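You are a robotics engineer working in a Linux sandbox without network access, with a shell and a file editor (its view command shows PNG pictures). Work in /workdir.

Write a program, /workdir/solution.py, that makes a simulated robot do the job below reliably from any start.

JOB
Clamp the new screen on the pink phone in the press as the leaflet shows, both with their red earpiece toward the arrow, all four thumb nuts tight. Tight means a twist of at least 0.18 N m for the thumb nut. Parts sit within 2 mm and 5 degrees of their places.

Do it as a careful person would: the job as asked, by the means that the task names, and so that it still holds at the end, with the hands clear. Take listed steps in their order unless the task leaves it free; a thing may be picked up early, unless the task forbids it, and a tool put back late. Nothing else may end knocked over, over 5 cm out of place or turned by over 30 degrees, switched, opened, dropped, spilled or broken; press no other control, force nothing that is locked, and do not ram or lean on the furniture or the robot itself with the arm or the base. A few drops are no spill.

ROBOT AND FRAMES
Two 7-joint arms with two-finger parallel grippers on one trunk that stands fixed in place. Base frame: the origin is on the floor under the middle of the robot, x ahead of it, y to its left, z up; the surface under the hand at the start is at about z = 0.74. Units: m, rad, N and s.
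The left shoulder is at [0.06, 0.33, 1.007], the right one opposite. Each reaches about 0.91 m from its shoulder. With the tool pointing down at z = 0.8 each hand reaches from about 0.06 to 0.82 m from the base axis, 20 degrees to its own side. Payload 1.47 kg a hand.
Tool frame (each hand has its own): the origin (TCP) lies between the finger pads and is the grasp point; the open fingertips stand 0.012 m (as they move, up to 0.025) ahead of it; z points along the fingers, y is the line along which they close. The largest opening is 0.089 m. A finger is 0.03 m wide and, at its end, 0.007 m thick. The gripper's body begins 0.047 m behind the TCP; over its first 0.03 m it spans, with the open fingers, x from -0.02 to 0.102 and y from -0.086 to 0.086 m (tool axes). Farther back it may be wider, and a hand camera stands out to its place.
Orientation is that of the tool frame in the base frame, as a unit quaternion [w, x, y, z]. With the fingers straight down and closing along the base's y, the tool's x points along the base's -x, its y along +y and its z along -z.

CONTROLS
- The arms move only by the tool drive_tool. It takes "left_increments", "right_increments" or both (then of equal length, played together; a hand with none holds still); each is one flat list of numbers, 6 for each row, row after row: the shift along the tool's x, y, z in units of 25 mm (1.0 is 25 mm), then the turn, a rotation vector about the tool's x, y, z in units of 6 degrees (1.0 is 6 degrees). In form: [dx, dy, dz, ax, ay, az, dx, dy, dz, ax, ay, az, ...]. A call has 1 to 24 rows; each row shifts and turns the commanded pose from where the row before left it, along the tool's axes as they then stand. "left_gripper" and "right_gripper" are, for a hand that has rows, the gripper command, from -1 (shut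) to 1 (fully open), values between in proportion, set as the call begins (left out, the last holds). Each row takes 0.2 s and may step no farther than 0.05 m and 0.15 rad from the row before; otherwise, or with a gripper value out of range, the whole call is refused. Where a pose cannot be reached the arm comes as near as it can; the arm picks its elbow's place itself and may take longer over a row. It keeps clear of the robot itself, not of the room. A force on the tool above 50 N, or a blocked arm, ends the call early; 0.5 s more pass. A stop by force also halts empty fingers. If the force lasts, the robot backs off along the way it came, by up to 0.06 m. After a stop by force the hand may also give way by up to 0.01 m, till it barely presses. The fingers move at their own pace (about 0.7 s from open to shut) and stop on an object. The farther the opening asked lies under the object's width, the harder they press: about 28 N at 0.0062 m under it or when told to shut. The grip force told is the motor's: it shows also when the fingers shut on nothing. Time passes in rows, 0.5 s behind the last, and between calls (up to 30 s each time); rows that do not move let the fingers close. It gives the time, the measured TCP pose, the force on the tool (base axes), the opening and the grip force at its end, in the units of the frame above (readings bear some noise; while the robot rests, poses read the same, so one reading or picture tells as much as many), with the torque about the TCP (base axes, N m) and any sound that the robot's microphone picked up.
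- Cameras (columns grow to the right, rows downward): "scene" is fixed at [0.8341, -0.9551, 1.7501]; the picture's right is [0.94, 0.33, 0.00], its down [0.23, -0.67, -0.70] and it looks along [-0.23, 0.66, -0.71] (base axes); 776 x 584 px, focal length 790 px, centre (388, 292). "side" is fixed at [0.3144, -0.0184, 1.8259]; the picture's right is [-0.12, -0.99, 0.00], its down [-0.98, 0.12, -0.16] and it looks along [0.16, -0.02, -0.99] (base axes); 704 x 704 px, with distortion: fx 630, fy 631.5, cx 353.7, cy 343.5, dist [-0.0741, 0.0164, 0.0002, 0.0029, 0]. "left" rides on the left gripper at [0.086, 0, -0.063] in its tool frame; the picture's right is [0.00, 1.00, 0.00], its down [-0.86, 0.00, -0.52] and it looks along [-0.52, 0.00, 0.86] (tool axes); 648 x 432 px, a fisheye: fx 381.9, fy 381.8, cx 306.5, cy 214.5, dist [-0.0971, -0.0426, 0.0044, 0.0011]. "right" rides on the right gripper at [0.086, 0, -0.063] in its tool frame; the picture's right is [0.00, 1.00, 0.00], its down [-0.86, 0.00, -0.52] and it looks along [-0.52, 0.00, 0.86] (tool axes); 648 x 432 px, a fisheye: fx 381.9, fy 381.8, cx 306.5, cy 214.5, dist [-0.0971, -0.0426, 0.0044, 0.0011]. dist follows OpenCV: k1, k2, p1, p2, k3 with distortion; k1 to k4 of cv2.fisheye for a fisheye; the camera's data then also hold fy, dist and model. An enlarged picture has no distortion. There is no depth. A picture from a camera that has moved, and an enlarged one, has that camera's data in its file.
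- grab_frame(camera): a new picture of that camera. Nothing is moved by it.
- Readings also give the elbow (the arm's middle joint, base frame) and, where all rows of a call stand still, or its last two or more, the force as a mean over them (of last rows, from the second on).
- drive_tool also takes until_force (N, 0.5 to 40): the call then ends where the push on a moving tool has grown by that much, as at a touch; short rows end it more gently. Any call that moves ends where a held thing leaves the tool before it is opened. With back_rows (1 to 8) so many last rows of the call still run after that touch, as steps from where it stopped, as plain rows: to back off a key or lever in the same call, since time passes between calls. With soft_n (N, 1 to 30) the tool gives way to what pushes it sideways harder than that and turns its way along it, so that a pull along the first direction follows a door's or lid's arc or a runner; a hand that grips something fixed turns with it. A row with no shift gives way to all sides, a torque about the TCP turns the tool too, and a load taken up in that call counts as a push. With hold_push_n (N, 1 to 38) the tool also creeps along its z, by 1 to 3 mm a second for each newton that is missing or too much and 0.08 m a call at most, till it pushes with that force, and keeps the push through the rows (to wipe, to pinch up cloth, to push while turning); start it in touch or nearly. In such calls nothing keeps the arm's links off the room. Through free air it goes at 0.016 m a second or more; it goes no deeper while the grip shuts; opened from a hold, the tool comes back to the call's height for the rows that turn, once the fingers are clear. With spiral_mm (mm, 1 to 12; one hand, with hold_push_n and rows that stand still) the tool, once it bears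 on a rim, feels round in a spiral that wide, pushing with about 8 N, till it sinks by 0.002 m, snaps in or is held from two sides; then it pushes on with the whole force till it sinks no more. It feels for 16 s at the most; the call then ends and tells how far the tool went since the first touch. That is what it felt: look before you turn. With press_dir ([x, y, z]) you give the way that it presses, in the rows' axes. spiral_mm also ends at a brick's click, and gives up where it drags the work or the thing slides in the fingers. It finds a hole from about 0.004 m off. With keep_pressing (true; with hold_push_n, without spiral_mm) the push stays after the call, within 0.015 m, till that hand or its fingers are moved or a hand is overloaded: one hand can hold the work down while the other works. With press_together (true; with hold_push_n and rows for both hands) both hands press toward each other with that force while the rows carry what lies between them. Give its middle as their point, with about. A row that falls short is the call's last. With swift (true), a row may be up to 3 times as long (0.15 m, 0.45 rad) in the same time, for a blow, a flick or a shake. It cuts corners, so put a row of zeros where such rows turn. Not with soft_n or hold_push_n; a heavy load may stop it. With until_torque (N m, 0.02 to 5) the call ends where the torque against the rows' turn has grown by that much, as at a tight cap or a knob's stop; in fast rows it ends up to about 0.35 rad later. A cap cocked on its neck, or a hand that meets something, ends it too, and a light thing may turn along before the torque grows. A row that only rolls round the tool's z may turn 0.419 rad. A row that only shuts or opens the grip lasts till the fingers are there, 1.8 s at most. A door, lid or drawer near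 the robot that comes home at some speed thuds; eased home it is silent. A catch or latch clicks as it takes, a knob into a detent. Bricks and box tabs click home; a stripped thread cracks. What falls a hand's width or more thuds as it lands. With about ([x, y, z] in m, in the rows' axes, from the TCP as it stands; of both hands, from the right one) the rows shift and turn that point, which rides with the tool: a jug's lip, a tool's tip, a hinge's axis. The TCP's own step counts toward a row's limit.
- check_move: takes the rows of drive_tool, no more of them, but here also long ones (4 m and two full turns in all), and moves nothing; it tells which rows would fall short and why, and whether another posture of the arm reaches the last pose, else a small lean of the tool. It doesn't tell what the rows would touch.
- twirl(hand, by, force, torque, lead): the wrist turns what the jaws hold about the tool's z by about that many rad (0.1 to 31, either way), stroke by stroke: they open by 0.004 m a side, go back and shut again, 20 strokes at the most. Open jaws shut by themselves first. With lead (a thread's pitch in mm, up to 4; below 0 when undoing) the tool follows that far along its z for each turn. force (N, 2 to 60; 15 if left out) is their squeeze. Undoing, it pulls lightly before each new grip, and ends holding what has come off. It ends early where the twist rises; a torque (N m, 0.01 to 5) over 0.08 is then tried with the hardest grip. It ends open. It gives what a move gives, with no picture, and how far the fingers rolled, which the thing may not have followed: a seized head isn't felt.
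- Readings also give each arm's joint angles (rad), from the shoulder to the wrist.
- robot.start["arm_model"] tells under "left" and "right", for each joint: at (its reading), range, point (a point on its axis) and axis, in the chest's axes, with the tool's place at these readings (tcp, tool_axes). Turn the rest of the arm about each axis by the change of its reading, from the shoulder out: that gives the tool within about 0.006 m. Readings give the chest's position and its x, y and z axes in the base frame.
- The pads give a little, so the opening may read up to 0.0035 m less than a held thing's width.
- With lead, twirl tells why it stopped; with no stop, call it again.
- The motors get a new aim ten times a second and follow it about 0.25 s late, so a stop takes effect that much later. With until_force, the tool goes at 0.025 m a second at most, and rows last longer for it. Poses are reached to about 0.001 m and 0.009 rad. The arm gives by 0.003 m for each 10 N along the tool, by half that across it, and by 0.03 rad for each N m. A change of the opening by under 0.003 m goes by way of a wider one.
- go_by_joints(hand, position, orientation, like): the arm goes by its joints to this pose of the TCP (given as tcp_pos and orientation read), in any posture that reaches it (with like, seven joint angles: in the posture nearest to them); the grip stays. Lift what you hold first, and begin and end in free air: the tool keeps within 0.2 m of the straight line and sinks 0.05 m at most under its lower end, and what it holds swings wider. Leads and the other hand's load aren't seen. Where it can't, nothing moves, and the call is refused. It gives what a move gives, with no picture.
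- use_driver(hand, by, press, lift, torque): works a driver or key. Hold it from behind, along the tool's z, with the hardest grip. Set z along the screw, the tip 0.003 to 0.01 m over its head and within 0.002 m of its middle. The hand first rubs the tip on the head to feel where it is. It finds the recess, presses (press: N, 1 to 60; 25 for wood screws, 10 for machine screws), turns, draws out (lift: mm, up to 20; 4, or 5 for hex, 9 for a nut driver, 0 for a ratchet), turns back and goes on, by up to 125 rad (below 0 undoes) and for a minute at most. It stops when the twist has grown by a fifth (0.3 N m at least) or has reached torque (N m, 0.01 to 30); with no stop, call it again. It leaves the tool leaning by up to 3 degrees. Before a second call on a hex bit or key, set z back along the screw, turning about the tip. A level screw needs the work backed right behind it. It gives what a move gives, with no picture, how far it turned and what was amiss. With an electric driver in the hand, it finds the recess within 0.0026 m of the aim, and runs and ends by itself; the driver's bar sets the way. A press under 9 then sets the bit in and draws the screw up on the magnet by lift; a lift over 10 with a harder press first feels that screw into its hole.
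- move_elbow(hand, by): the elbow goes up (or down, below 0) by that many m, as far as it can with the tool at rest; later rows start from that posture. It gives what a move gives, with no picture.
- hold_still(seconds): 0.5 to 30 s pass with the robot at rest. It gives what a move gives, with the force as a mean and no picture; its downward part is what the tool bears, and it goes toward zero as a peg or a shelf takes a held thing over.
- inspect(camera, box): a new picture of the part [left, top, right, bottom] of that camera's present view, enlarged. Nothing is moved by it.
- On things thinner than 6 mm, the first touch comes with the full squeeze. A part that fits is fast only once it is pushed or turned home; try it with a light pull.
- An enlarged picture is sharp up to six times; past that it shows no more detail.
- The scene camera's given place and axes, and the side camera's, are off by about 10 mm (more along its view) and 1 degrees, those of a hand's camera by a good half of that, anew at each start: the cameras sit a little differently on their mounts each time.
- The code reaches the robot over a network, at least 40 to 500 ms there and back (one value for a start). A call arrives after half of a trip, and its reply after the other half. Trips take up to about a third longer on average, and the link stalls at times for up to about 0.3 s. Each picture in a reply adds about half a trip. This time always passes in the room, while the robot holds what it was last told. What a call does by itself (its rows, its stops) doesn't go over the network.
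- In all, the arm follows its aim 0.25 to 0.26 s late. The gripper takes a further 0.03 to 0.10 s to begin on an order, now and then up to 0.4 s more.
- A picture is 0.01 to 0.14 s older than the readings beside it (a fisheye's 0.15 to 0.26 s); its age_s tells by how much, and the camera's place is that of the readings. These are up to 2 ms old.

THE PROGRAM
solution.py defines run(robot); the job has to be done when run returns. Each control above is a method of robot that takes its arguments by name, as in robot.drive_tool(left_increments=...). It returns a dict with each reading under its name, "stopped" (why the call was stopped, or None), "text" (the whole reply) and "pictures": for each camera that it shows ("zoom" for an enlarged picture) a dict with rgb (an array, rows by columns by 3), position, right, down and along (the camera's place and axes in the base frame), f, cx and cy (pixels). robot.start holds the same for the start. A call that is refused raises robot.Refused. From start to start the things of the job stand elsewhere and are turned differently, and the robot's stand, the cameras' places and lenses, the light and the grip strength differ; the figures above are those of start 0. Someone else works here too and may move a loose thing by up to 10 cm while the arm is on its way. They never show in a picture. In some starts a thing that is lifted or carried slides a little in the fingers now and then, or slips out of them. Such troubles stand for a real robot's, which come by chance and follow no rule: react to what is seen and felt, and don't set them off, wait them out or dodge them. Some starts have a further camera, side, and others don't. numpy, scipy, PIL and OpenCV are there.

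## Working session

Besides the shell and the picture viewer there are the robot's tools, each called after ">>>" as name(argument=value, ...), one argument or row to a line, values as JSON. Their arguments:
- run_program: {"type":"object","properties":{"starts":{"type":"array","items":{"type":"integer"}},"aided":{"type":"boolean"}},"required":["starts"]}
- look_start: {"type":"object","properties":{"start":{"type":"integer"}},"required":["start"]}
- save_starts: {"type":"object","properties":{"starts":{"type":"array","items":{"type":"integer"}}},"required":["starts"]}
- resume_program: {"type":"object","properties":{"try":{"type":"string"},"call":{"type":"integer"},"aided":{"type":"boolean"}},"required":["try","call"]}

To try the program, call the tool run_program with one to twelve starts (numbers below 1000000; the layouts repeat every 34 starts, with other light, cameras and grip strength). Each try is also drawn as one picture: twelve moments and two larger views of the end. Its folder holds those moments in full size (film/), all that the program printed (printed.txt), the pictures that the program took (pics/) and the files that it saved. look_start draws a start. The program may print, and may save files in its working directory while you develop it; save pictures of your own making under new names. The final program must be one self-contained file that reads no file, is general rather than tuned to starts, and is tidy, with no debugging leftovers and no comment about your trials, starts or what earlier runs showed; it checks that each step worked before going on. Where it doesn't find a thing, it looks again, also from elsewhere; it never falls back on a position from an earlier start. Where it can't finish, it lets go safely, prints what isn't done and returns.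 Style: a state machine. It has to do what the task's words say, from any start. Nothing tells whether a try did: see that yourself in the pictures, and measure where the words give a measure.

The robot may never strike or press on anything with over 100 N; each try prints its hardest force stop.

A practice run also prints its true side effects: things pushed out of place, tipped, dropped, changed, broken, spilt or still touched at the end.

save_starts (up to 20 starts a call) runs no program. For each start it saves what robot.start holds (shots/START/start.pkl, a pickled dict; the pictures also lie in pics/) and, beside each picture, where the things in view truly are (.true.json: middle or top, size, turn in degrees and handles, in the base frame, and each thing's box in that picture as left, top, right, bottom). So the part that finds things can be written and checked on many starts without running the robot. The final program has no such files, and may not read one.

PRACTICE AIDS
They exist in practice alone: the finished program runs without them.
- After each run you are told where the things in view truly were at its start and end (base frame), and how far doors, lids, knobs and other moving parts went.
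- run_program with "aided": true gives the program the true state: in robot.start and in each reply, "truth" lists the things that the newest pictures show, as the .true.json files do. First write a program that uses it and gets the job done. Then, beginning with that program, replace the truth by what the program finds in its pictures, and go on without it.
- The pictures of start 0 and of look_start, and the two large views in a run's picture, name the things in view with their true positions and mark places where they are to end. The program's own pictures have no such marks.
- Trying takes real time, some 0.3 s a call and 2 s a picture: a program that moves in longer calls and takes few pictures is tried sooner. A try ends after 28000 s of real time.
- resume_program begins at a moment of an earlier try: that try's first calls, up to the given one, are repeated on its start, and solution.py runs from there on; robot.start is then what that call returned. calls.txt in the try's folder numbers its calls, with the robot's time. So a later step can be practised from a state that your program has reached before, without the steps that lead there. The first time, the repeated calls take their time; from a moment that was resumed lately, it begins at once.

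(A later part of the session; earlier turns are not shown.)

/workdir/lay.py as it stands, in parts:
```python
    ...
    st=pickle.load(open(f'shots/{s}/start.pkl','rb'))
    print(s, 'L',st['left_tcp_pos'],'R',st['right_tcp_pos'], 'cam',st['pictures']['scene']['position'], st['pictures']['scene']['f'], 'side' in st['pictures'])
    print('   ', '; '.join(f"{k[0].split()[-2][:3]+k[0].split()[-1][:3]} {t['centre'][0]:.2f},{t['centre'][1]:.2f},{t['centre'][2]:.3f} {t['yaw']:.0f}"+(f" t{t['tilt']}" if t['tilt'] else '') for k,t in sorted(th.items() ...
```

View /workdir/v/a.png

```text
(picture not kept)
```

```bash
cd /workdir; mkdir -p dev; cat > dev/geo.py <<'EOF'
import numpy as np, cv2, pickle
from scipy.spatial.transform import Rotation as Rot
def rv(v): return Rot.from_rotvec(v).as_matrix()
def rz(a): return rv([0,0,a])
class Cam:
    def __init__(s,pic):
        s.rgb=pic['rgb']; s.p=np.array(pic['position'],float)
        M=np.array([pic['right'],pic['down'],pic['along']],float).T
        u,_,vt=np.linalg.svd(M); s.R=u@vt
        s.f=np.array([pic['f'],pic.get('fy',pic['f'])]); s.c=np.array([pic['cx'],pic['cy']])
        s.model=pic.get('model'); s.k=np.array(pic.get('dist',[0]*5),float)
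    def pix(s,X):
        x=X[...,:2]/np.maximum(X[...,2:],1e-6)
        if s.model=='fisheye':
            r=np.maximum(np.hypot(X[...,0],X[...,1]),1e-12); t=np.minimum(np.arctan2(r,X[...,2]),1.2); t2=t*t; k=s.k
            x=X[...,:2]*(t*(1+t2*(k[0]+t2*(k[1]+t2*(k[2]+t2*k[3]))))/r)[...,None]
        elif s.model:
            k=s.k; r2=(x*x).sum(-1); a=1+r2*(k[0]+r2*(k[1]+r2*k[4])); u,v=x[...,0],x[...,1]
            x=np.stack([u*a+2*k[2]*u*v+k[3]*(r2+2*u*u),v*a+k[2]*(r2+2*v*v)+2*k[3]*u*v],-1)
        return x*s.f+s.c
    def project(s,P): return s.pix((P-s.p)@s.R)
def topview(cam,c,z,half,res,yaw=0):
    nx,ny=int(2*half[0]/res),int(2*half[1]/res)
    u,v=np.meshgrid((np.arange(nx)-nx/2)*res,-(np.arange(ny)-ny/2)*res)
    P=np.stack([u,v,0*u],-1)@rz(yaw).T+[c[0],c[1],z]
    q=cam.project(P).astype(np.float32)
    return cv2.remap(cam.rgb,q[...,0],q[...,1],cv2.INTER_LINEAR)
EOF
cat > dev/t1.py <<'EOF'
from geo import *
L=pickle.load(open('../runs/004_start0/log.pkl','rb'))
Z=[r['pictures']['zoom'] for t,r in L if t=='zoom']
ims=[]
for i in (3,9):
    im=topview(Cam(Z[i]),(0.565,0.05),0.752,(0.115,0.08),0.00025,np.pi/2).copy()
    for k in range(-11,12):
        x=int(460+k*40); cv2.line(im,(x,0),(x,8),(255,255,0)); cv2.putText(im,str(k*10),(x-12,22),0,0.35,(255,255,0))
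    for k in range(-7,8):
        y=int(320-k*40); cv2.line(im,(0,y),(8,y),(255,255,0)); cv2.putText(im,str(k*10),(10,y+4),0,0.35,(255,255,0))
    ims.append(im)
cv2.imwrite('../v/a.png',np.vstack(ims)[...,::-1])
EOF
cd dev; python3 t1.py
```

```text
(no output)
```

View /workdir/v/a.png

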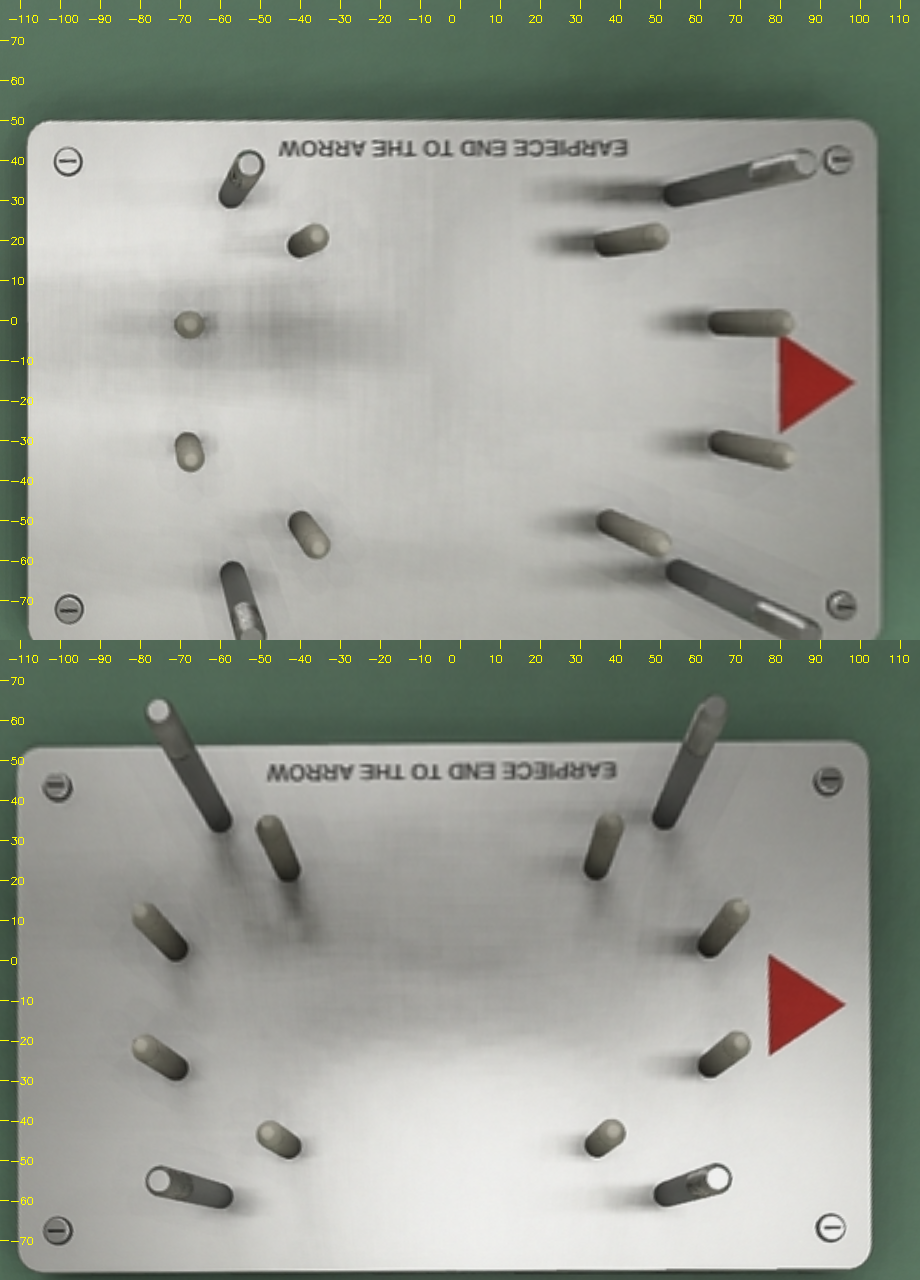

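```bash
cd /workdir/dev; cat >> geo.py <<'EOF'
def rrect(a,b,r,step=0.003,corners=True):
    P=[];N=[]
    for k,(hx,hy) in enumerate([(a,b),(b,a),(a,b),(b,a)]):
        Q=rz(k*np.pi/2)
        t=np.linspace(-(hy-r),hy-r,max(2,int(2*(round(hy,2))/step)))
        P.append(np.stack([hx+0*t,t,0*t],-1)@Q.T); N.append(np.tile(Q[:,0],(len(t),1)))
        if corners:
            an=np.radians([22,45,68]); n=np.stack([np.cos(an),np.sin(an),0*an],-1)
            P.append((n*r+[hx-r,hy-r,0])@Q.T); N.append(n@Q.T)
    return np.vstack(P),np.vstack(N)
def circle(c,r,n=16):
    an=np.arange(n)*2*np.pi/n; N=np.stack([np.cos(an),np.sin(an),0*an],-1)
    return N*r+c,N
def edges(cam,P,T,Nout,rad):
    q=cam.project(P); t=cam.project(P+T*1e-4)-q; t/=np.linalg.norm(t,axis=1,keepdims=True)+1e-12
    n=np.stack([t[:,1],-t[:,0]],-1); o=cam.project(P+Nout*1e-4)-q
    n*=np.sign((n*o).sum(1))[:,None]
    s=np.arange(-rad-1,rad+1.01,0.5)
    g=(q[:,None,None]+s[None,:,None,None]*n[:,None,None]+np.array([-1,0,1])[None,None,:,None]*t[:,None,None]).astype(np.float32)
    im=cam.rgb.astype(np.float32)
    pr=cv2.remap(im,g[...,0].reshape(len(q),-1),g[...,1].reshape(len(q),-1),cv2.INTER_LINEAR).reshape(len(q),len(s),3,3).mean(2)
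    d=np.linalg.norm(pr[:,2:]-pr[:,:-2],axis=-1); s=s[1:-1]
    k=np.argmax(d[:,1:-1],1)+1; i=np.arange(len(q)); a,b,c=d[i,k-1],d[i,k],d[i,k+1]
    off=s[k]+0.5*np.clip(0.5*(a-c)/np.minimum(a-2*b+c,-1e-6),-1,1)
    H,W=im.shape[:2]
    ok=(b>8)&(b>=a)&(b>=c)&(q[:,0]>rad)&(q[:,1]>rad)&(q[:,0]<W-rad)&(q[:,1]<H-rad)
    return q+off[:,None]*n,n,ok
EOF
cat > ba.py <<'EOF'
from geo import *
import sys,copy
from scipy.optimize import least_squares
L=pickle.load(open('../runs/004_start0/log.pkl','rb'))
kind=sys.argv[1]; src=sys.argv[2]
Z=[list(r['pictures'].values())[0] for t,r in L if t==kind][:12]
M=[r for t,r in L if t=='move'][:12]
cams=[Cam(z) for z in Z]
NOM=np.array([0.0862,0,-0.0632])
a=0.5175; RN=np.array([[0,1,0],[-0.8557,0,-a],[-a,0,0.8557]]).T
def tool(i):
    R=cams[i].R@RN.T
    if src=='cam': return cams[i].p-R@NOM,R
    return np.array(M[i]['left_tcp_pos']),R
TP=[tool(i) for i in range(12)]
def model(g):
    P,N=rrect(g[0],g[1],g[2]); 
    tri=np.array([[g[3],-g[5],0],[g[4],0,0],[g[3],g[5],0]])
    PP=[P];NN=[N]
    for k in range(3):
        A,B=tri[k],tri[(k+1)%3]; t=np.linspace(.15,.85,8)[:,None]; d=(B-A)/np.linalg.norm(B-A)
        PP.append(A+t*(B-A)); NN.append(np.tile([d[1],-d[0],0],(8,1)))
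    return np.vstack(PP),np.vstack(NN)
def view(i,x):
    c=copy.copy(cams[i]); p,R=TP[i]
    c.p=p+R@(NOM+x[0:3]); c.R=R@rv(x[3:6])@RN
    return c
def world(x):
    R=rv([x[10],x[11],0])@rz(x[9]); P,N=model(x[12:]); return P@R.T+x[6:9],N@R.T
x=np.r_[0,0,0,0,0,0, 0.579,0.047,0.752,np.pi/2,0,0, 0.106,0.066,0.006,0.082,0.1,0.0125]
for rad in (14,10,6,4,2.5,2,2):
    P,N=world(x); obs=[]
    for i in range(12):
        c=view(i,x); T=np.cross([0,0,1],N)
        q,n,ok=edges(c,P,T,N,rad)
        vis=((c.p-P)*N).sum(1)<0; vis[-24:]=True
        obs.append((q,n,ok&vis))
    def res(x,split=False):
        P,N=world(x)
        r=[((view(i,x).project(P)-q)*n).sum(1)[ok] for i,(q,n,ok) in enumerate(obs)]
        return r if split else np.concatenate(r)
    x=least_squares(res,x,loss='cauchy',f_scale=max(0.3,rad/8),x_scale=1e-3).x
    print(rad,np.round(np.median(np.abs(res(x))),3))
np.set_printoptions(suppress=True,precision=2,linewidth=200)
print('mount',x[:6]*1000,'press',x[6:12]*1000,'geom',x[12:]*1000)
print([round(float(np.median(np.abs(r))),2) for r in res(x,True)])
pickle.dump((x,[view(i,x) for i in range(12)]),open(f'ba_{kind}.pkl','wb'))
EOF
python3 ba.py zoom tcp | tail -3; python3 ba.py zoom cam | tail -3; python3 ba.py grab cam | tail -3
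```

```text
Traceback (most recent call last):
  File "/workdir/dev/ba.py", line 42, in <module>
    x=least_squares(res,x,loss='cauchy',f_scale=max(0.3,rad/8),x_scale=1e-3).x
      ~~~~~~~~~~~~~^^^^^^^^^^^^^^^^^^^^^^^^^^^^^^^^^^^^^^^^^^^^^^^^^^^^^^^^^
  File "/workdir/dev/ba.py", line 40, in res
    r=[((view(i,x).project(P)-q)*n).sum(1)[ok] for i,(q,n,ok) in enumerate(obs)]
         ~~~~~~~~~~~~~~~~~~~~^~
ValueError: operands could not be broadcast together with shapes (114,2) (274,2) 
Traceback (most recent call last):
  File "/workdir/dev/ba.py", line 42, in <module>
    x=least_squares(res,x,loss='cauchy',f_scale=max(0.3,rad/8),x_scale=1e-3).x
      ~~~~~~~~~~~~~^^^^^^^^^^^^^^^^^^^^^^^^^^^^^^^^^^^^^^^^^^^^^^^^^^^^^^^^^
  File "/workdir/dev/ba.py", line 40, in res
    r=[((view(i,x).project(P)-q)*n).sum(1)[ok] for i,(q,n,ok) in enumerate(obs)]
         ~~~~~~~~~~~~~~~~~~~~^~
ValueError: operands could not be broadcast together with shapes (88,2) (274,2) 
Traceback (most recent call last):
  File "/workdir/dev/ba.py", line 42, in <module>
    x=least_squares(res,x,loss='cauchy',f_scale=max(0.3,rad/8),x_scale=1e-3).x
      ~~~~~~~~~~~~~^^^^^^^^^^^^^^^^^^^^^^^^^^^^^^^^^^^^^^^^^^^^^^^^^^^^^^^^^
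  File "/workdir/dev/ba.py", line 40, in res
    r=[((view(i,x).project(P)-q)*n).sum(1)[ok] for i,(q,n,ok) in enumerate(obs)]
         ~~~~~~~~~~~~~~~~~~~~^~
ValueError: operands could not be broadcast together with shapes (180,2) (274,2) 
```

```bash
cd /workdir/dev; sed -i 's|max(2,int(2\*(round(hy,2))/step)))|(24 if k%2==0 else 40))|' geo.py; for a in "zoom tcp" "zoom cam" "grab cam"; do python3 ba.py $a 2>&1 | tail -3; done
```

```text
2 0.149
mount [-0.74 -0.38 13.36 -7.07 -4.03  4.72] press [ 579.94   44.85  752.1  1569.19   -0.48   -0.65] geom [99.63 61.68  5.94 76.09 94.03 11.99]
[0.18, 0.39, 0.05, 0.17, 0.12, 0.58, 0.09, 0.11, 0.15, 0.18, 0.05, 0.1]
2 0.111
mount [-1.04 -0.51 13.48 -7.35 -3.67  3.75] press [ 579.03   45.19  752.4  1570.09   -0.48   -0.64] geom [99.37 61.52  5.82 75.89 93.8  11.94]
[0.1, 0.17, 0.08, 0.06, 0.13, 0.35, 0.09, 0.11, 0.11, 0.1, 0.07, 0.17]
2 0.146
mount [-1.2  -0.52 13.54 -8.52 -4.56  3.41] press [ 579.02   45.09  752.4  1569.76    0.23   -0.59] geom [99.35 61.49  6.05 75.96 93.63 11.82]
[0.21, 0.13, 0.13, 0.19, 0.12, 0.3, 0.15, 0.2, 0.1, 0.15, 0.07, 0.27]
```

```bash
cd /workdir/dev; cat >> ba.py <<'EOF'
# extra freedom
def view2(i,x,e):
    c=view(i,x); k=c.f[0]/381.9
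    c.f=c.f*(1+e[0]); c.c=c.c+np.array(e[1:3])*1000*k
    return c
def res2(y,split=False):
    x=y[:18];P,N=world(x)
    r=[((view2(i,x,y[18:]).project(P)-q)*n).sum(1)[ok] for i,(q,n,ok) in enumerate(obs)]
    return r if split else np.concatenate(r)
y=least_squares(res2,np.r_[x,0,0,0],loss='cauchy',f_scale=0.3,x_scale=1e-3).x
print('free intr: mount',y[:6]*1000,'press',y[6:12]*1000,'geom',y[12:18]*1000,'f,c',y[18:]*1000)
print([round(float(np.median(np.abs(r))),2) for r in res2(y,True)])
P,N=world(x)
for i,(q,n,ok) in enumerate(obs):
    c=view(i,x)
    s=least_squares(lambda d:((c.project(P+d)-q)*n).sum(1)[ok],np.zeros(3),loss='cauchy',f_scale=0.3,x_scale=1e-3)
    print(i,s.x*1000,np.median(np.abs(s.fun)).round(2),ok.sum())
EOF
for a in "zoom cam" "grab cam"; do python3 ba.py $a 2>&1 | tail -16; done
```

```text
mount [-1.04 -0.51 13.48 -7.35 -3.67  3.75] press [ 579.03   45.19  752.4  1570.09   -0.48   -0.64] geom [99.37 61.52  5.82 75.89 93.8  11.94]
[0.1, 0.17, 0.08, 0.06, 0.13, 0.35, 0.09, 0.11, 0.11, 0.1, 0.07, 0.17]
free intr: mount [-0.94 -0.56 13.4  -7.   -3.28  3.7 ] press [ 579.03   45.18  752.39 1570.46   -0.54   -0.64] geom [99.39 61.53  5.83 75.9  93.81 11.95] f,c [ 0.92 -0.24 -0.26]
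[0.15, 0.17, 0.08, 0.07, 0.12, 0.37, 0.08, 0.1, 0.1, 0.09, 0.07, 0.17]
0 [-0.06 -0.13  0.24] 0.08 124
1 [-0.06 -0.08 -0.01] 0.11 122
2 [-0.03 -0.02  0.1 ] 0.05 122
3 [-0.02  0.06  0.05] 0.08 164
4 [ 0.02  0.06 -0.  ] 0.12 158
5 [-0.22  0.   -0.21] 0.11 164
6 [-0.02  0.    0.07] 0.08 119
7 [-0.05  0.12 -0.22] 0.07 160
8 [ 0.05 -0.05  0.05] 0.06 163
9 [-0.04 -0.04  0.03] 0.08 162
10 [ 0.04 -0.03 -0.03] 0.05 162
11 [-0.02  0.13 -0.08] 0.13 164
mount [-1.2  -0.52 13.54 -8.52 -4.56  3.41] press [ 579.02   45.09  752.4  1569.76    0.23   -0.59] geom [99.35 61.49  6.05 75.96 93.63 11.82]
[0.21, 0.13, 0.13, 0.19, 0.12, 0.3, 0.15, 0.2, 0.1, 0.15, 0.07, 0.27]
free intr: mount [ -1.26  -0.46  13.5  -10.58  -6.16   2.29] press [ 579.02   45.1   752.42 1569.87    0.13   -0.41] geom [99.36 61.49  6.06 75.96 93.64 11.82] f,c [0.07 0.92 0.65]
[0.21, 0.14, 0.11, 0.18, 0.12, 0.31, 0.17, 0.19, 0.09, 0.14, 0.07, 0.27]
0 [ 0.02 -0.06  0.16] 0.13 123
1 [ 0.02 -0.   -0.07] 0.13 120
2 [ 0.06  0.1  -0.01] 0.07 115
3 [-0.   -0.16  0.03] 0.17 128
4 [ 0.01  0.07 -0.01] 0.11 130
5 [-0.18  0.06 -0.15] 0.21 129
6 [ 0.15  0.18 -0.13] 0.17 88
7 [-0.02  0.15 -0.26] 0.18 123
8 [ 0.07 -0.01  0.05] 0.08 132
9 [-0.03 -0.02  0.04] 0.14 162
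10 [ 0.05 -0.03  0.05] 0.07 137
11 [-0.08  0.2  -0.11] 0.19 121
```

```bash
cd /workdir/dev; cat > t2.py <<'EOF'
from geo import *
from scipy.optimize import least_squares
np.set_printoptions(suppress=True,precision=2,linewidth=200)
L=pickle.load(open('../runs/004_start0/log.pkl','rb'))
NOM=np.array([0.0862,0,-0.0632]); a=0.5175; RN=np.array([[0,1,0],[-0.8557,0,-a],[-a,0,0.8557]]).T
G=[list(r['pictures'].items())[0] for t,r in L if t=='grab']; M=[r for t,r in L if t=='move']
for h in ('left','right'):
    print(h,[tuple(np.round(1000*(np.array(m[h+'_tcp_pos'])-(Cam(p).p-Cam(p).R@RN.T@NOM)),1).tolist()) for (k,p),m in list(zip(G,M))+[((h,L[0][1]['pictures'][h]),L[0][1])] if k==h][-13:])
for s in range(1,8):
    st=pickle.load(open(f'../shots/{s}/start.pkl','rb'))
    print(s,[1000*(np.array(st[h+'_tcp_pos'])-(Cam(st['pictures'][h]).p-Cam(st['pictures'][h]).R@RN.T@NOM)) for h in('left','right')],[(st['pictures'][h]['f'],st['pictures'][h]['cx'],st['pictures'][h]['cy'],st['pictures'][h]['rgb'].shape,st['pictures'][h].get('model')) for h in ('left','right')])
x,cams=pickle.load(open('ba_zoom.pkl','rb'))
R=rz(x[9]); C=x[6:9]
def cyl(c,r,z0,z1,cam):
    ax=R@[c[0],c[1],0]+C; d=cam.p-ax; d[2]=0; D=np.linalg.norm(d); d/=D; t=np.cross([0,0,1],d)
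    out=[];N=[]
    for s in(-1,1):
        n=d*r/D+s*t*np.sqrt(max(0,1-(r/D)**2))
        for z in np.linspace(z0,z1,8): out.append(ax+n*r+[0,0,z]); N.append(n)
    return np.array(out),np.array(N),D
for name,c0,r0,z0,z1 in (('stud',(0.0525,0.044),0.003,0.003,0.025),('end',(0.063,0.014),0.003,0.002,0.014),('side',(0.036,0.033),0.003,0.002,0.014)):
  for sx,sy in((1,1),(1,-1),(-1,1),(-1,-1)):
    y=np.array([c0[0]*sx,c0[1]*sy,r0])
    for rad in(4,3,2):
        obs=[]
        for cam in cams:
            P,N,D=cyl(y,y[2],z0,z1,cam)
            q,n,ok=edges(cam,P,np.tile([0,0,1.],(16,1)),N,rad); obs.append((q,n,ok&(D>0.05)))
        y=least_squares(lambda y:np.concatenate([((cam.project(cyl(y,y[2],z0,z1,cam)[0])-q)*n).sum(1)[ok] for cam,(q,n,ok) in zip(cams,obs)]),y,loss='cauchy',f_scale=0.4,x_scale=1e-3).x
    print(name,y*1000)
ims=[]
for ci,c in((4,(-0.0525,-0.044)),(4,(0.0525,0.044)),(1,(0.0525,-0.044)),(1,(-0.036,-0.033)),(9,(0.036,0.033)),(4,(0.063,0.014))):
    cam=cams[ci]; ax=R@[c[0],c[1],0]+C; d=cam.p-ax; d[2]=0; t=np.cross([0,0,1],d/np.linalg.norm(d))
    u,v=np.meshgrid(np.arange(-120,120)*1e-4,np.arange(480,-60,-1)*1e-4)
    q=cam.project(ax+u[...,None]*t+v[...,None]*np.array([0,0,1])).astype(np.float32)
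    im=cv2.remap(cam.rgb,q[...,0],q[...,1],cv2.INTER_CUBIC)
    for k in range(0,48,2): cv2.line(im,(0,480-k*10),(10,480-k*10),(255,255,0)); cv2.putText(im,str(k),(12,484-k*10),0,0.35,(255,255,0))
    ims.append(im)
cv2.imwrite('../v/a.png',np.hstack(ims)[...,::-1])
EOF
python3 t2.py
```

```text
left [(1.1, -0.2, -0.0), (0.8, -0.2, 0.3), (0.9, -0.4, -0.0), (0.8, -0.4, -0.2), (0.9, -0.3, -0.2), (0.7, -0.3, 0.3), (0.8, -0.2, -0.1), (1.1, -0.3, 0.1), (0.9, -0.2, -0.3), (0.8, -0.2, -0.0), (0.8, -0.3, 0.0), (0.9, -0.4, 0.2), (0.9, -0.3, 0.6)]
right [(-0.9, 0.5, -0.1), (-0.8, 0.7, -0.1), (-0.6, 0.4, -0.1), (-1.0, 0.5, -0.1), (-0.8, 0.7, -0.2), (-0.8, 0.7, -0.1), (-0.7, 0.6, -0.1), (-0.7, 0.6, -0.1), (-0.7, 0.4, -0.1), (-0.7, 0.6, -0.1), (-0.7, 0.6, -0.1), (-0.9, 0.3, 0.1), (-0.8, 0.5, -0.1)]
1 [array([ 0.77, -0.45,  0.  ]), array([-0.63,  0.83,  0.  ])] [(381.9, 306.5, 214.5, (432, 648, 3), 'fisheye'), (381.9, 306.5, 214.5, (432, 648, 3), 'fisheye')]
2 [array([-0.22, -1.27, -0.23]), array([ 0.46,  1.55, -0.25])] [(381.9, 306.5, 214.5, (432, 648, 3), 'fisheye'), (381.9, 306.5, 214.5, (432, 648, 3), 'fisheye')]
3 [array([-0.7 ,  0.19,  0.24]), array([ 1.07, -0.28,  0.1 ])] [(381.9, 306.5, 214.5, (432, 648, 3), 'fisheye'), (381.9, 306.5, 214.5, (432, 648, 3), 'fisheye')]
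4 [array([0.52, 1.13, 0.19]), array([-0.53, -0.94,  0.16])] [(381.9, 306.5, 214.5, (432, 648, 3), 'fisheye'), (381.9, 306.5, 214.5, (432, 648, 3), 'fisheye')]
5 [array([0.53, 0.79, 0.24]), array([-0.57, -0.6 , -0.16])] [(381.9, 306.5, 214.5, (432, 648, 3), 'fisheye'), (381.9, 306.5, 214.5, (432, 648, 3), 'fisheye')]
6 [array([-1.16,  0.13,  0.15]), array([ 1.24, -0.15, -0.04])] [(381.9, 306.5, 214.5, (432, 648, 3), 'fisheye'), (381.9, 306.5, 214.5, (432, 648, 3), 'fisheye')]
7 [array([-0.91, -0.64,  0.23]), array([1.58, 0.32, 0.31])] [(381.9, 306.5, 214.5, (432, 648, 3), 'fisheye'), (381.9, 306.5, 214.5, (432, 648, 3), 'fisheye')]
stud [51.84 43.89  2.95]
stud [ 51.95 -43.98   2.96]
stud [-51.91  43.92   2.95]
stud [-51.88 -43.95   2.96]
end [62.23 13.94  2.97]
end [ 62.24 -13.99   2.98]
end [-62.31  13.94   2.98]
end [-62.33 -14.01   2.99]
side [35.89 32.3   2.97]
side [ 35.97 -32.4    2.99]
side [-35.96  32.28   2.96]
side [-35.92 -32.34   3.01]
```

View /workdir/v/a.png

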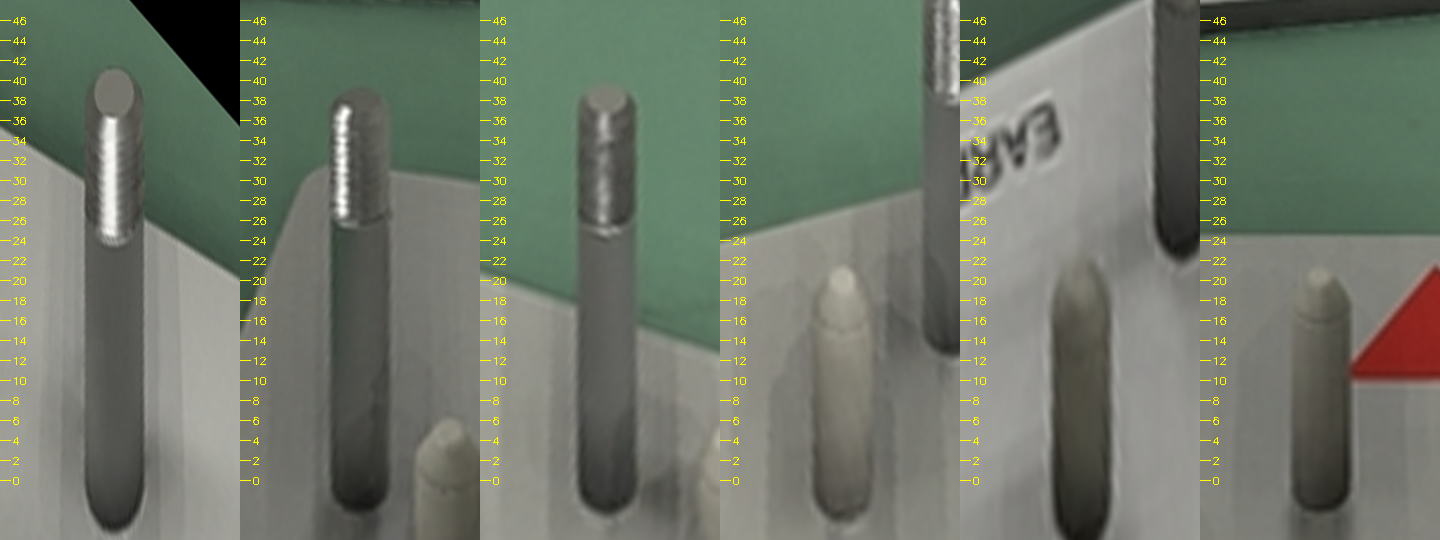

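```bash
cd /workdir; cat > solution.py <<'EOF'
import numpy as np, pickle, time
from scipy.spatial.transform import Rotation as Rot
np.set_printoptions(suppress=True,precision=2,linewidth=200)
def pose(r,h):
    q=r[h+'_orientation']; return np.array(r[h+'_tcp_pos']), Rot.from_quat([q[1],q[2],q[3],q[0]]).as_matrix()
def down(yaw,tilt=0,roll=0):
    return Rot.from_euler('z',yaw,degrees=True).as_matrix()@np.diag([-1.,1,-1])@Rot.from_euler('yx',[tilt,roll],degrees=True).as_matrix()
class A:
    def __init__(s,robot,h):
        s.robot=robot; s.h=h; s.r=robot.start; s.p,s.R=pose(s.r,h)
    def err(s,r):
        p1,R1=pose(r,s.h); return np.r_[(p1-s.p)*1000,Rot.from_matrix(R1@s.R.T).as_rotvec()*1000]
    def go(s,p,R=None,step=0.03,holds=2,**kw):
        R=s.R if R is None else R; p=np.array(p,float)
        p0,R0=s.p,s.R; rv=Rot.from_matrix(R0.T@R).as_rotvec()
        n=int(max(1,np.ceil(np.linalg.norm(p-p0)/step),np.ceil(np.linalg.norm(rv)/0.14)))
        rows=[]
        for i in range(n):
            Ri=R0@Rot.from_rotvec(rv*i/n).as_matrix()
            rows+=list(Ri.T@(p-p0)/n/0.025)+list(rv/n/np.radians(6))
        s.r=s.robot.drive_tool(**{s.h+'_increments':[float(x) for x in rows]},**kw)
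        s.p,s.R=p,R
        out=[s.err(s.r)]; st=s.r['stopped']
        for k in range(holds):
            s.r=s.robot.hold_still(seconds=0.7); out.append(s.err(s.r))
        print('d',(p-p0)*1000,n,*[np.round(o,1) for o in out],st or '')
def run(robot):
    for t in robot.start['truth']:
        if t['name']=='leaflet': print(t)
    R_=A(robot,'right'); R_.go([0.4,-0.3,1.0])
    a=A(robot,'left')
    a.go([0.579,0.045,0.90],down(90))
    for d in ([0,0,-.03],[0,0,-.03],[0,0,-.01],[.001,0,0],[.001,0,0],[-.001,0,0],[-.001,0,0],[0,.0005,0],[0,.0005,0],[0,-.0005,0],[0,-.0005,0],[0,0,-.005],[0,0,.005],[0,0,.03],[0,0,-.03],[0.03,0,0],[-0.03,0,0]):
        a.go(a.p+d,holds=1)
    for y in (90.3,90.6,90.3,90): a.go(a.p,down(y),holds=1)
    a.go([0.579,0.045,0.90]); a.go([0.40,0.15,0.88]); a.go([0.40,0.15,0.78])
    for g in (1,0.5,0.3,-0.4,-1):
        a.go(a.p,left_gripper=g,holds=1)
        a.go([0.40,0.15,0.745],step=0.003,until_force=3,holds=1)
        r=a.r; print('touch',g,r['left_opening'],r['left_tcp_pos'],r['left_mean force'],r['left_wrist_force'])
        a.p,a.R=pose(r,'left')
        a.go([0.40,0.15,0.78],down(90),holds=1)
    g=robot.grab_frame(camera='left'); print(g['pictures']['left']['position'],a.r['left_tcp_pos'],g['text'])
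    for t in g.get('truth',[]):
        if t['name']=='leaflet': print(t)
    a.go([0.55,0.2,0.9],down(90))
    for x in (0.7,0.74,0.76,0.77,0.78,0.785): a.go([x,0.33,0.86],holds=1); print(a.r['left_joint angles'])
    a.go([0.55,0.2,0.9],down(90))
    g=robot.grab_frame(camera='side')
    for t in g.get('truth',[]):
        if t['name']=='leaflet': print(t)
EOF
```

```text
(no output)
```

>>> run_program(
  starts=[0],
  aided=true,
)

```text
start 0: the program ran to its end; ended at 133 s after 107 calls; force stops 0; side effects: none; picture: runs/005_start0/film.png
truly, at the start (base frame, m): green silicone pad middle [0.545, 0.295, 0.755], turned -82.0 degrees; open pink phone middle [0.636, 0.311, 0.757], turned -76.0 degrees; new screen middle [0.455, 0.28, 0.754], turned -82.0 degrees; yellow foam pad middle [0.515, -0.185, 0.757], turned -88.0 degrees; pressure plate middle [0.639, -0.378, 0.761], turned -162.0 degrees; thumb nut middle [0.373, -0.244, 0.747], turned 63.0 degrees; thumb nut middle [0.424, 0.089, 0.747], turned 87.0 degrees; thumb nut middle [0.848, -0.223, 0.747], turned -32.0 degrees; thumb nut middle [0.441, 0.036, 0.747], turned -156.0 degrees; long parts board middle [0.545, 0.295, 0.746], turned -80.0 degrees; square parts board middle [0.6, -0.225, 0.746], turned -90.0 degrees; headphone jack middle [0.502, 0.678, 0.756], turned -91.0 degrees; earpiece middle [0.564, 0.678, 0.756], turned -91.0 degrees; fingerprint reader middle [0.626, 0.678, 0.755], turned -92.0 degrees; selfie camera middle [0.688, 0.678, 0.756], turned -91.0 degrees
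truly, at the end (base frame, m): green silicone pad middle [0.545, 0.295, 0.755], turned -82.0 degrees; open pink phone middle [0.636, 0.311, 0.757], turned -76.0 degrees; new screen middle [0.455, 0.28, 0.754], turned -82.0 degrees; yellow foam pad middle [0.515, -0.185, 0.757], turned -88.0 degrees; pressure plate middle [0.639, -0.378, 0.761], turned -162.0 degrees; thumb nut middle [0.373, -0.244, 0.747], turned 63.0 degrees; thumb nut middle [0.424, 0.089, 0.747], turned 87.0 degrees; thumb nut middle [0.848, -0.223, 0.747], turned -32.0 degrees; thumb nut middle [0.441, 0.036, 0.747], turned -156.0 degrees; long parts board middle [0.545, 0.295, 0.746], turned -80.0 degrees; square parts board middle [0.6, -0.225, 0.746], turned -90.0 degrees; leaflet middle [0.861, 0.046, 0.873], turned -88.0 degrees
 the tool changed by as much as was asked; the commanded pose now lies on the row's line, as far along as the tool got
touch 0.3 0.0583 [0.4003, 0.149, 0.7615] [0.04, -0.04, 0.46] [-1.0, 0.2, 0.5]
d [-0.3  1.  18.5] 1 [-0.6  1.4 -0.6  4.2  1.4  0. ] [-0.4  1.  -0.6  4.2  1.4  0. ] 
d [0. 0. 0.] 1 [-0.5  1.2 -0.6 -4.2 -1.4  0. ] [-0.5  1.2 -0.6 -4.2 -1.4  0. ] 
d [  0.   0. -35.] 12 [-0.5  1.  20.1 -2.8  0.   0. ] [-0.2 -0.1 20.3 -4.2 -1.4  0. ] stopped in row 7 (left hand): the force on the tool changed by as much as was asked; the commanded pose now lies on the row's line, as far along as the tool got
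touch -0.4 0.0267 [0.3998, 0.1499, 0.7653] [-0.02, 0.09, 0.44] [0.0, -0.4, 0.5]
d [ 0.2  0.1 14.7] 1 [ 0.4  0.8 -0.2  4.2  1.4  0. ] [ 0.5  0.9 -0.4  4.2  1.4  0. ] 
d [0. 0. 0.] 1 [ 0.5  0.9 -0.4  4.2  1.4  0. ] [ 0.5  0.9 -0.4  4.2  1.4  0. ] 
d [  0.   0. -35.] 12 [ 0.5  1.1 19.3  4.2  1.4  0. ] [ 0.5  1.1 19.3  4.2  1.4  0. ] stopped in row 7 (left hand): the force on the tool changed by as much as was asked; the commanded pose now lies on the row's line, as far along as the tool got
touch -1 0.0 [0.4005, 0.1511, 0.7643] [-0.3, 0.39, 0.36] [-0.3, 0.5, 0.8]
d [-0.5 -1.1 15.7] 1 [-0.8  0.2  0.5  4.2  1.4  0. ] [-0.8  0.   0.8  4.2  1.4  0. ] 
[0.4  0.06 0.84] [0.3992, 0.15, 0.7808] taken
d [150.  50. 120.] 7 [-0.3 -0.9 -2.1 -4.2  1.4 -2.8] [-0.3 -0.3 -2.3 -2.8  0.  -2.8] [-0.3 -0.3 -2.3 -2.8  0.  -2.8] 
d [150. 130. -40.] 7 [-1.1 -0.8 -1.7 -5.7  2.8 -2.8] [-1.3 -0.1 -1.9 -2.8  0.  -2.8] 
[-0.503, 0.822, 0.745, 1.367, -0.567, 1.169, -1.271]
d [40.  0.  0.] 2 [-1.6  0.6 -0.6 -4.2  1.4 -2.8] [-1.8  0.7 -0.4 -2.8  0.  -2.8] 
[-0.375, 0.967, 0.698, 1.07, -0.581, 1.285, -1.321]
d [20.  0.  0.] 1 [-1.2 -0.5  0.1 -4.2  1.4 -2.8] [-1.  -0.4  0.3 -2.8  0.  -2.8] 
[-0.284, 1.07, 0.668, 0.846, -0.585, 1.372, -1.365]
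d [10.  0.  0.] 1 [-1.2 -0.7  0.4 -2.8  0.  -2.8] [-1.1 -0.7  0.6 -2.8  0.  -2.8] 
[-0.223, 1.141, 0.649, 0.689, -0.586, 1.431, -1.396]
d [10.  0.  0.] 1 [-1.4 -0.2  0.8  2.8 -8.5 -2.8] [-1.5 -0.5  0.7  1.4 -7.1 -2.8] 
[-0.108, 1.272, 0.592, 0.389, -0.565, 1.534, -1.468]
d [5. 0. 0.] 1 [-6.5 -0.5  0.7  1.4 -7.1 -2.8] [-6.5 -0.5  0.7  1.4 -7.1 -2.8] 
[-0.108, 1.272, 0.592, 0.389, -0.565, 1.534, -1.468]
d [-235. -130.   40.] 10 [-7.8 -0.5 -2.8  2.8 -8.5 -2.8] [-7.5 -0.6 -2.7  1.4 -7.1 -2.8] [-7.5 -0.6 -2.7  1.4 -7.1 -2.8] 
{'name': 'leaflet', 'centre': [0.861, 0.046, 0.873], 'size': [0.42, 0.193, 0.265], 'yaw': -88.0, 'tilt': 0, 'foot_top_z': [0.74, 1.005]}
```

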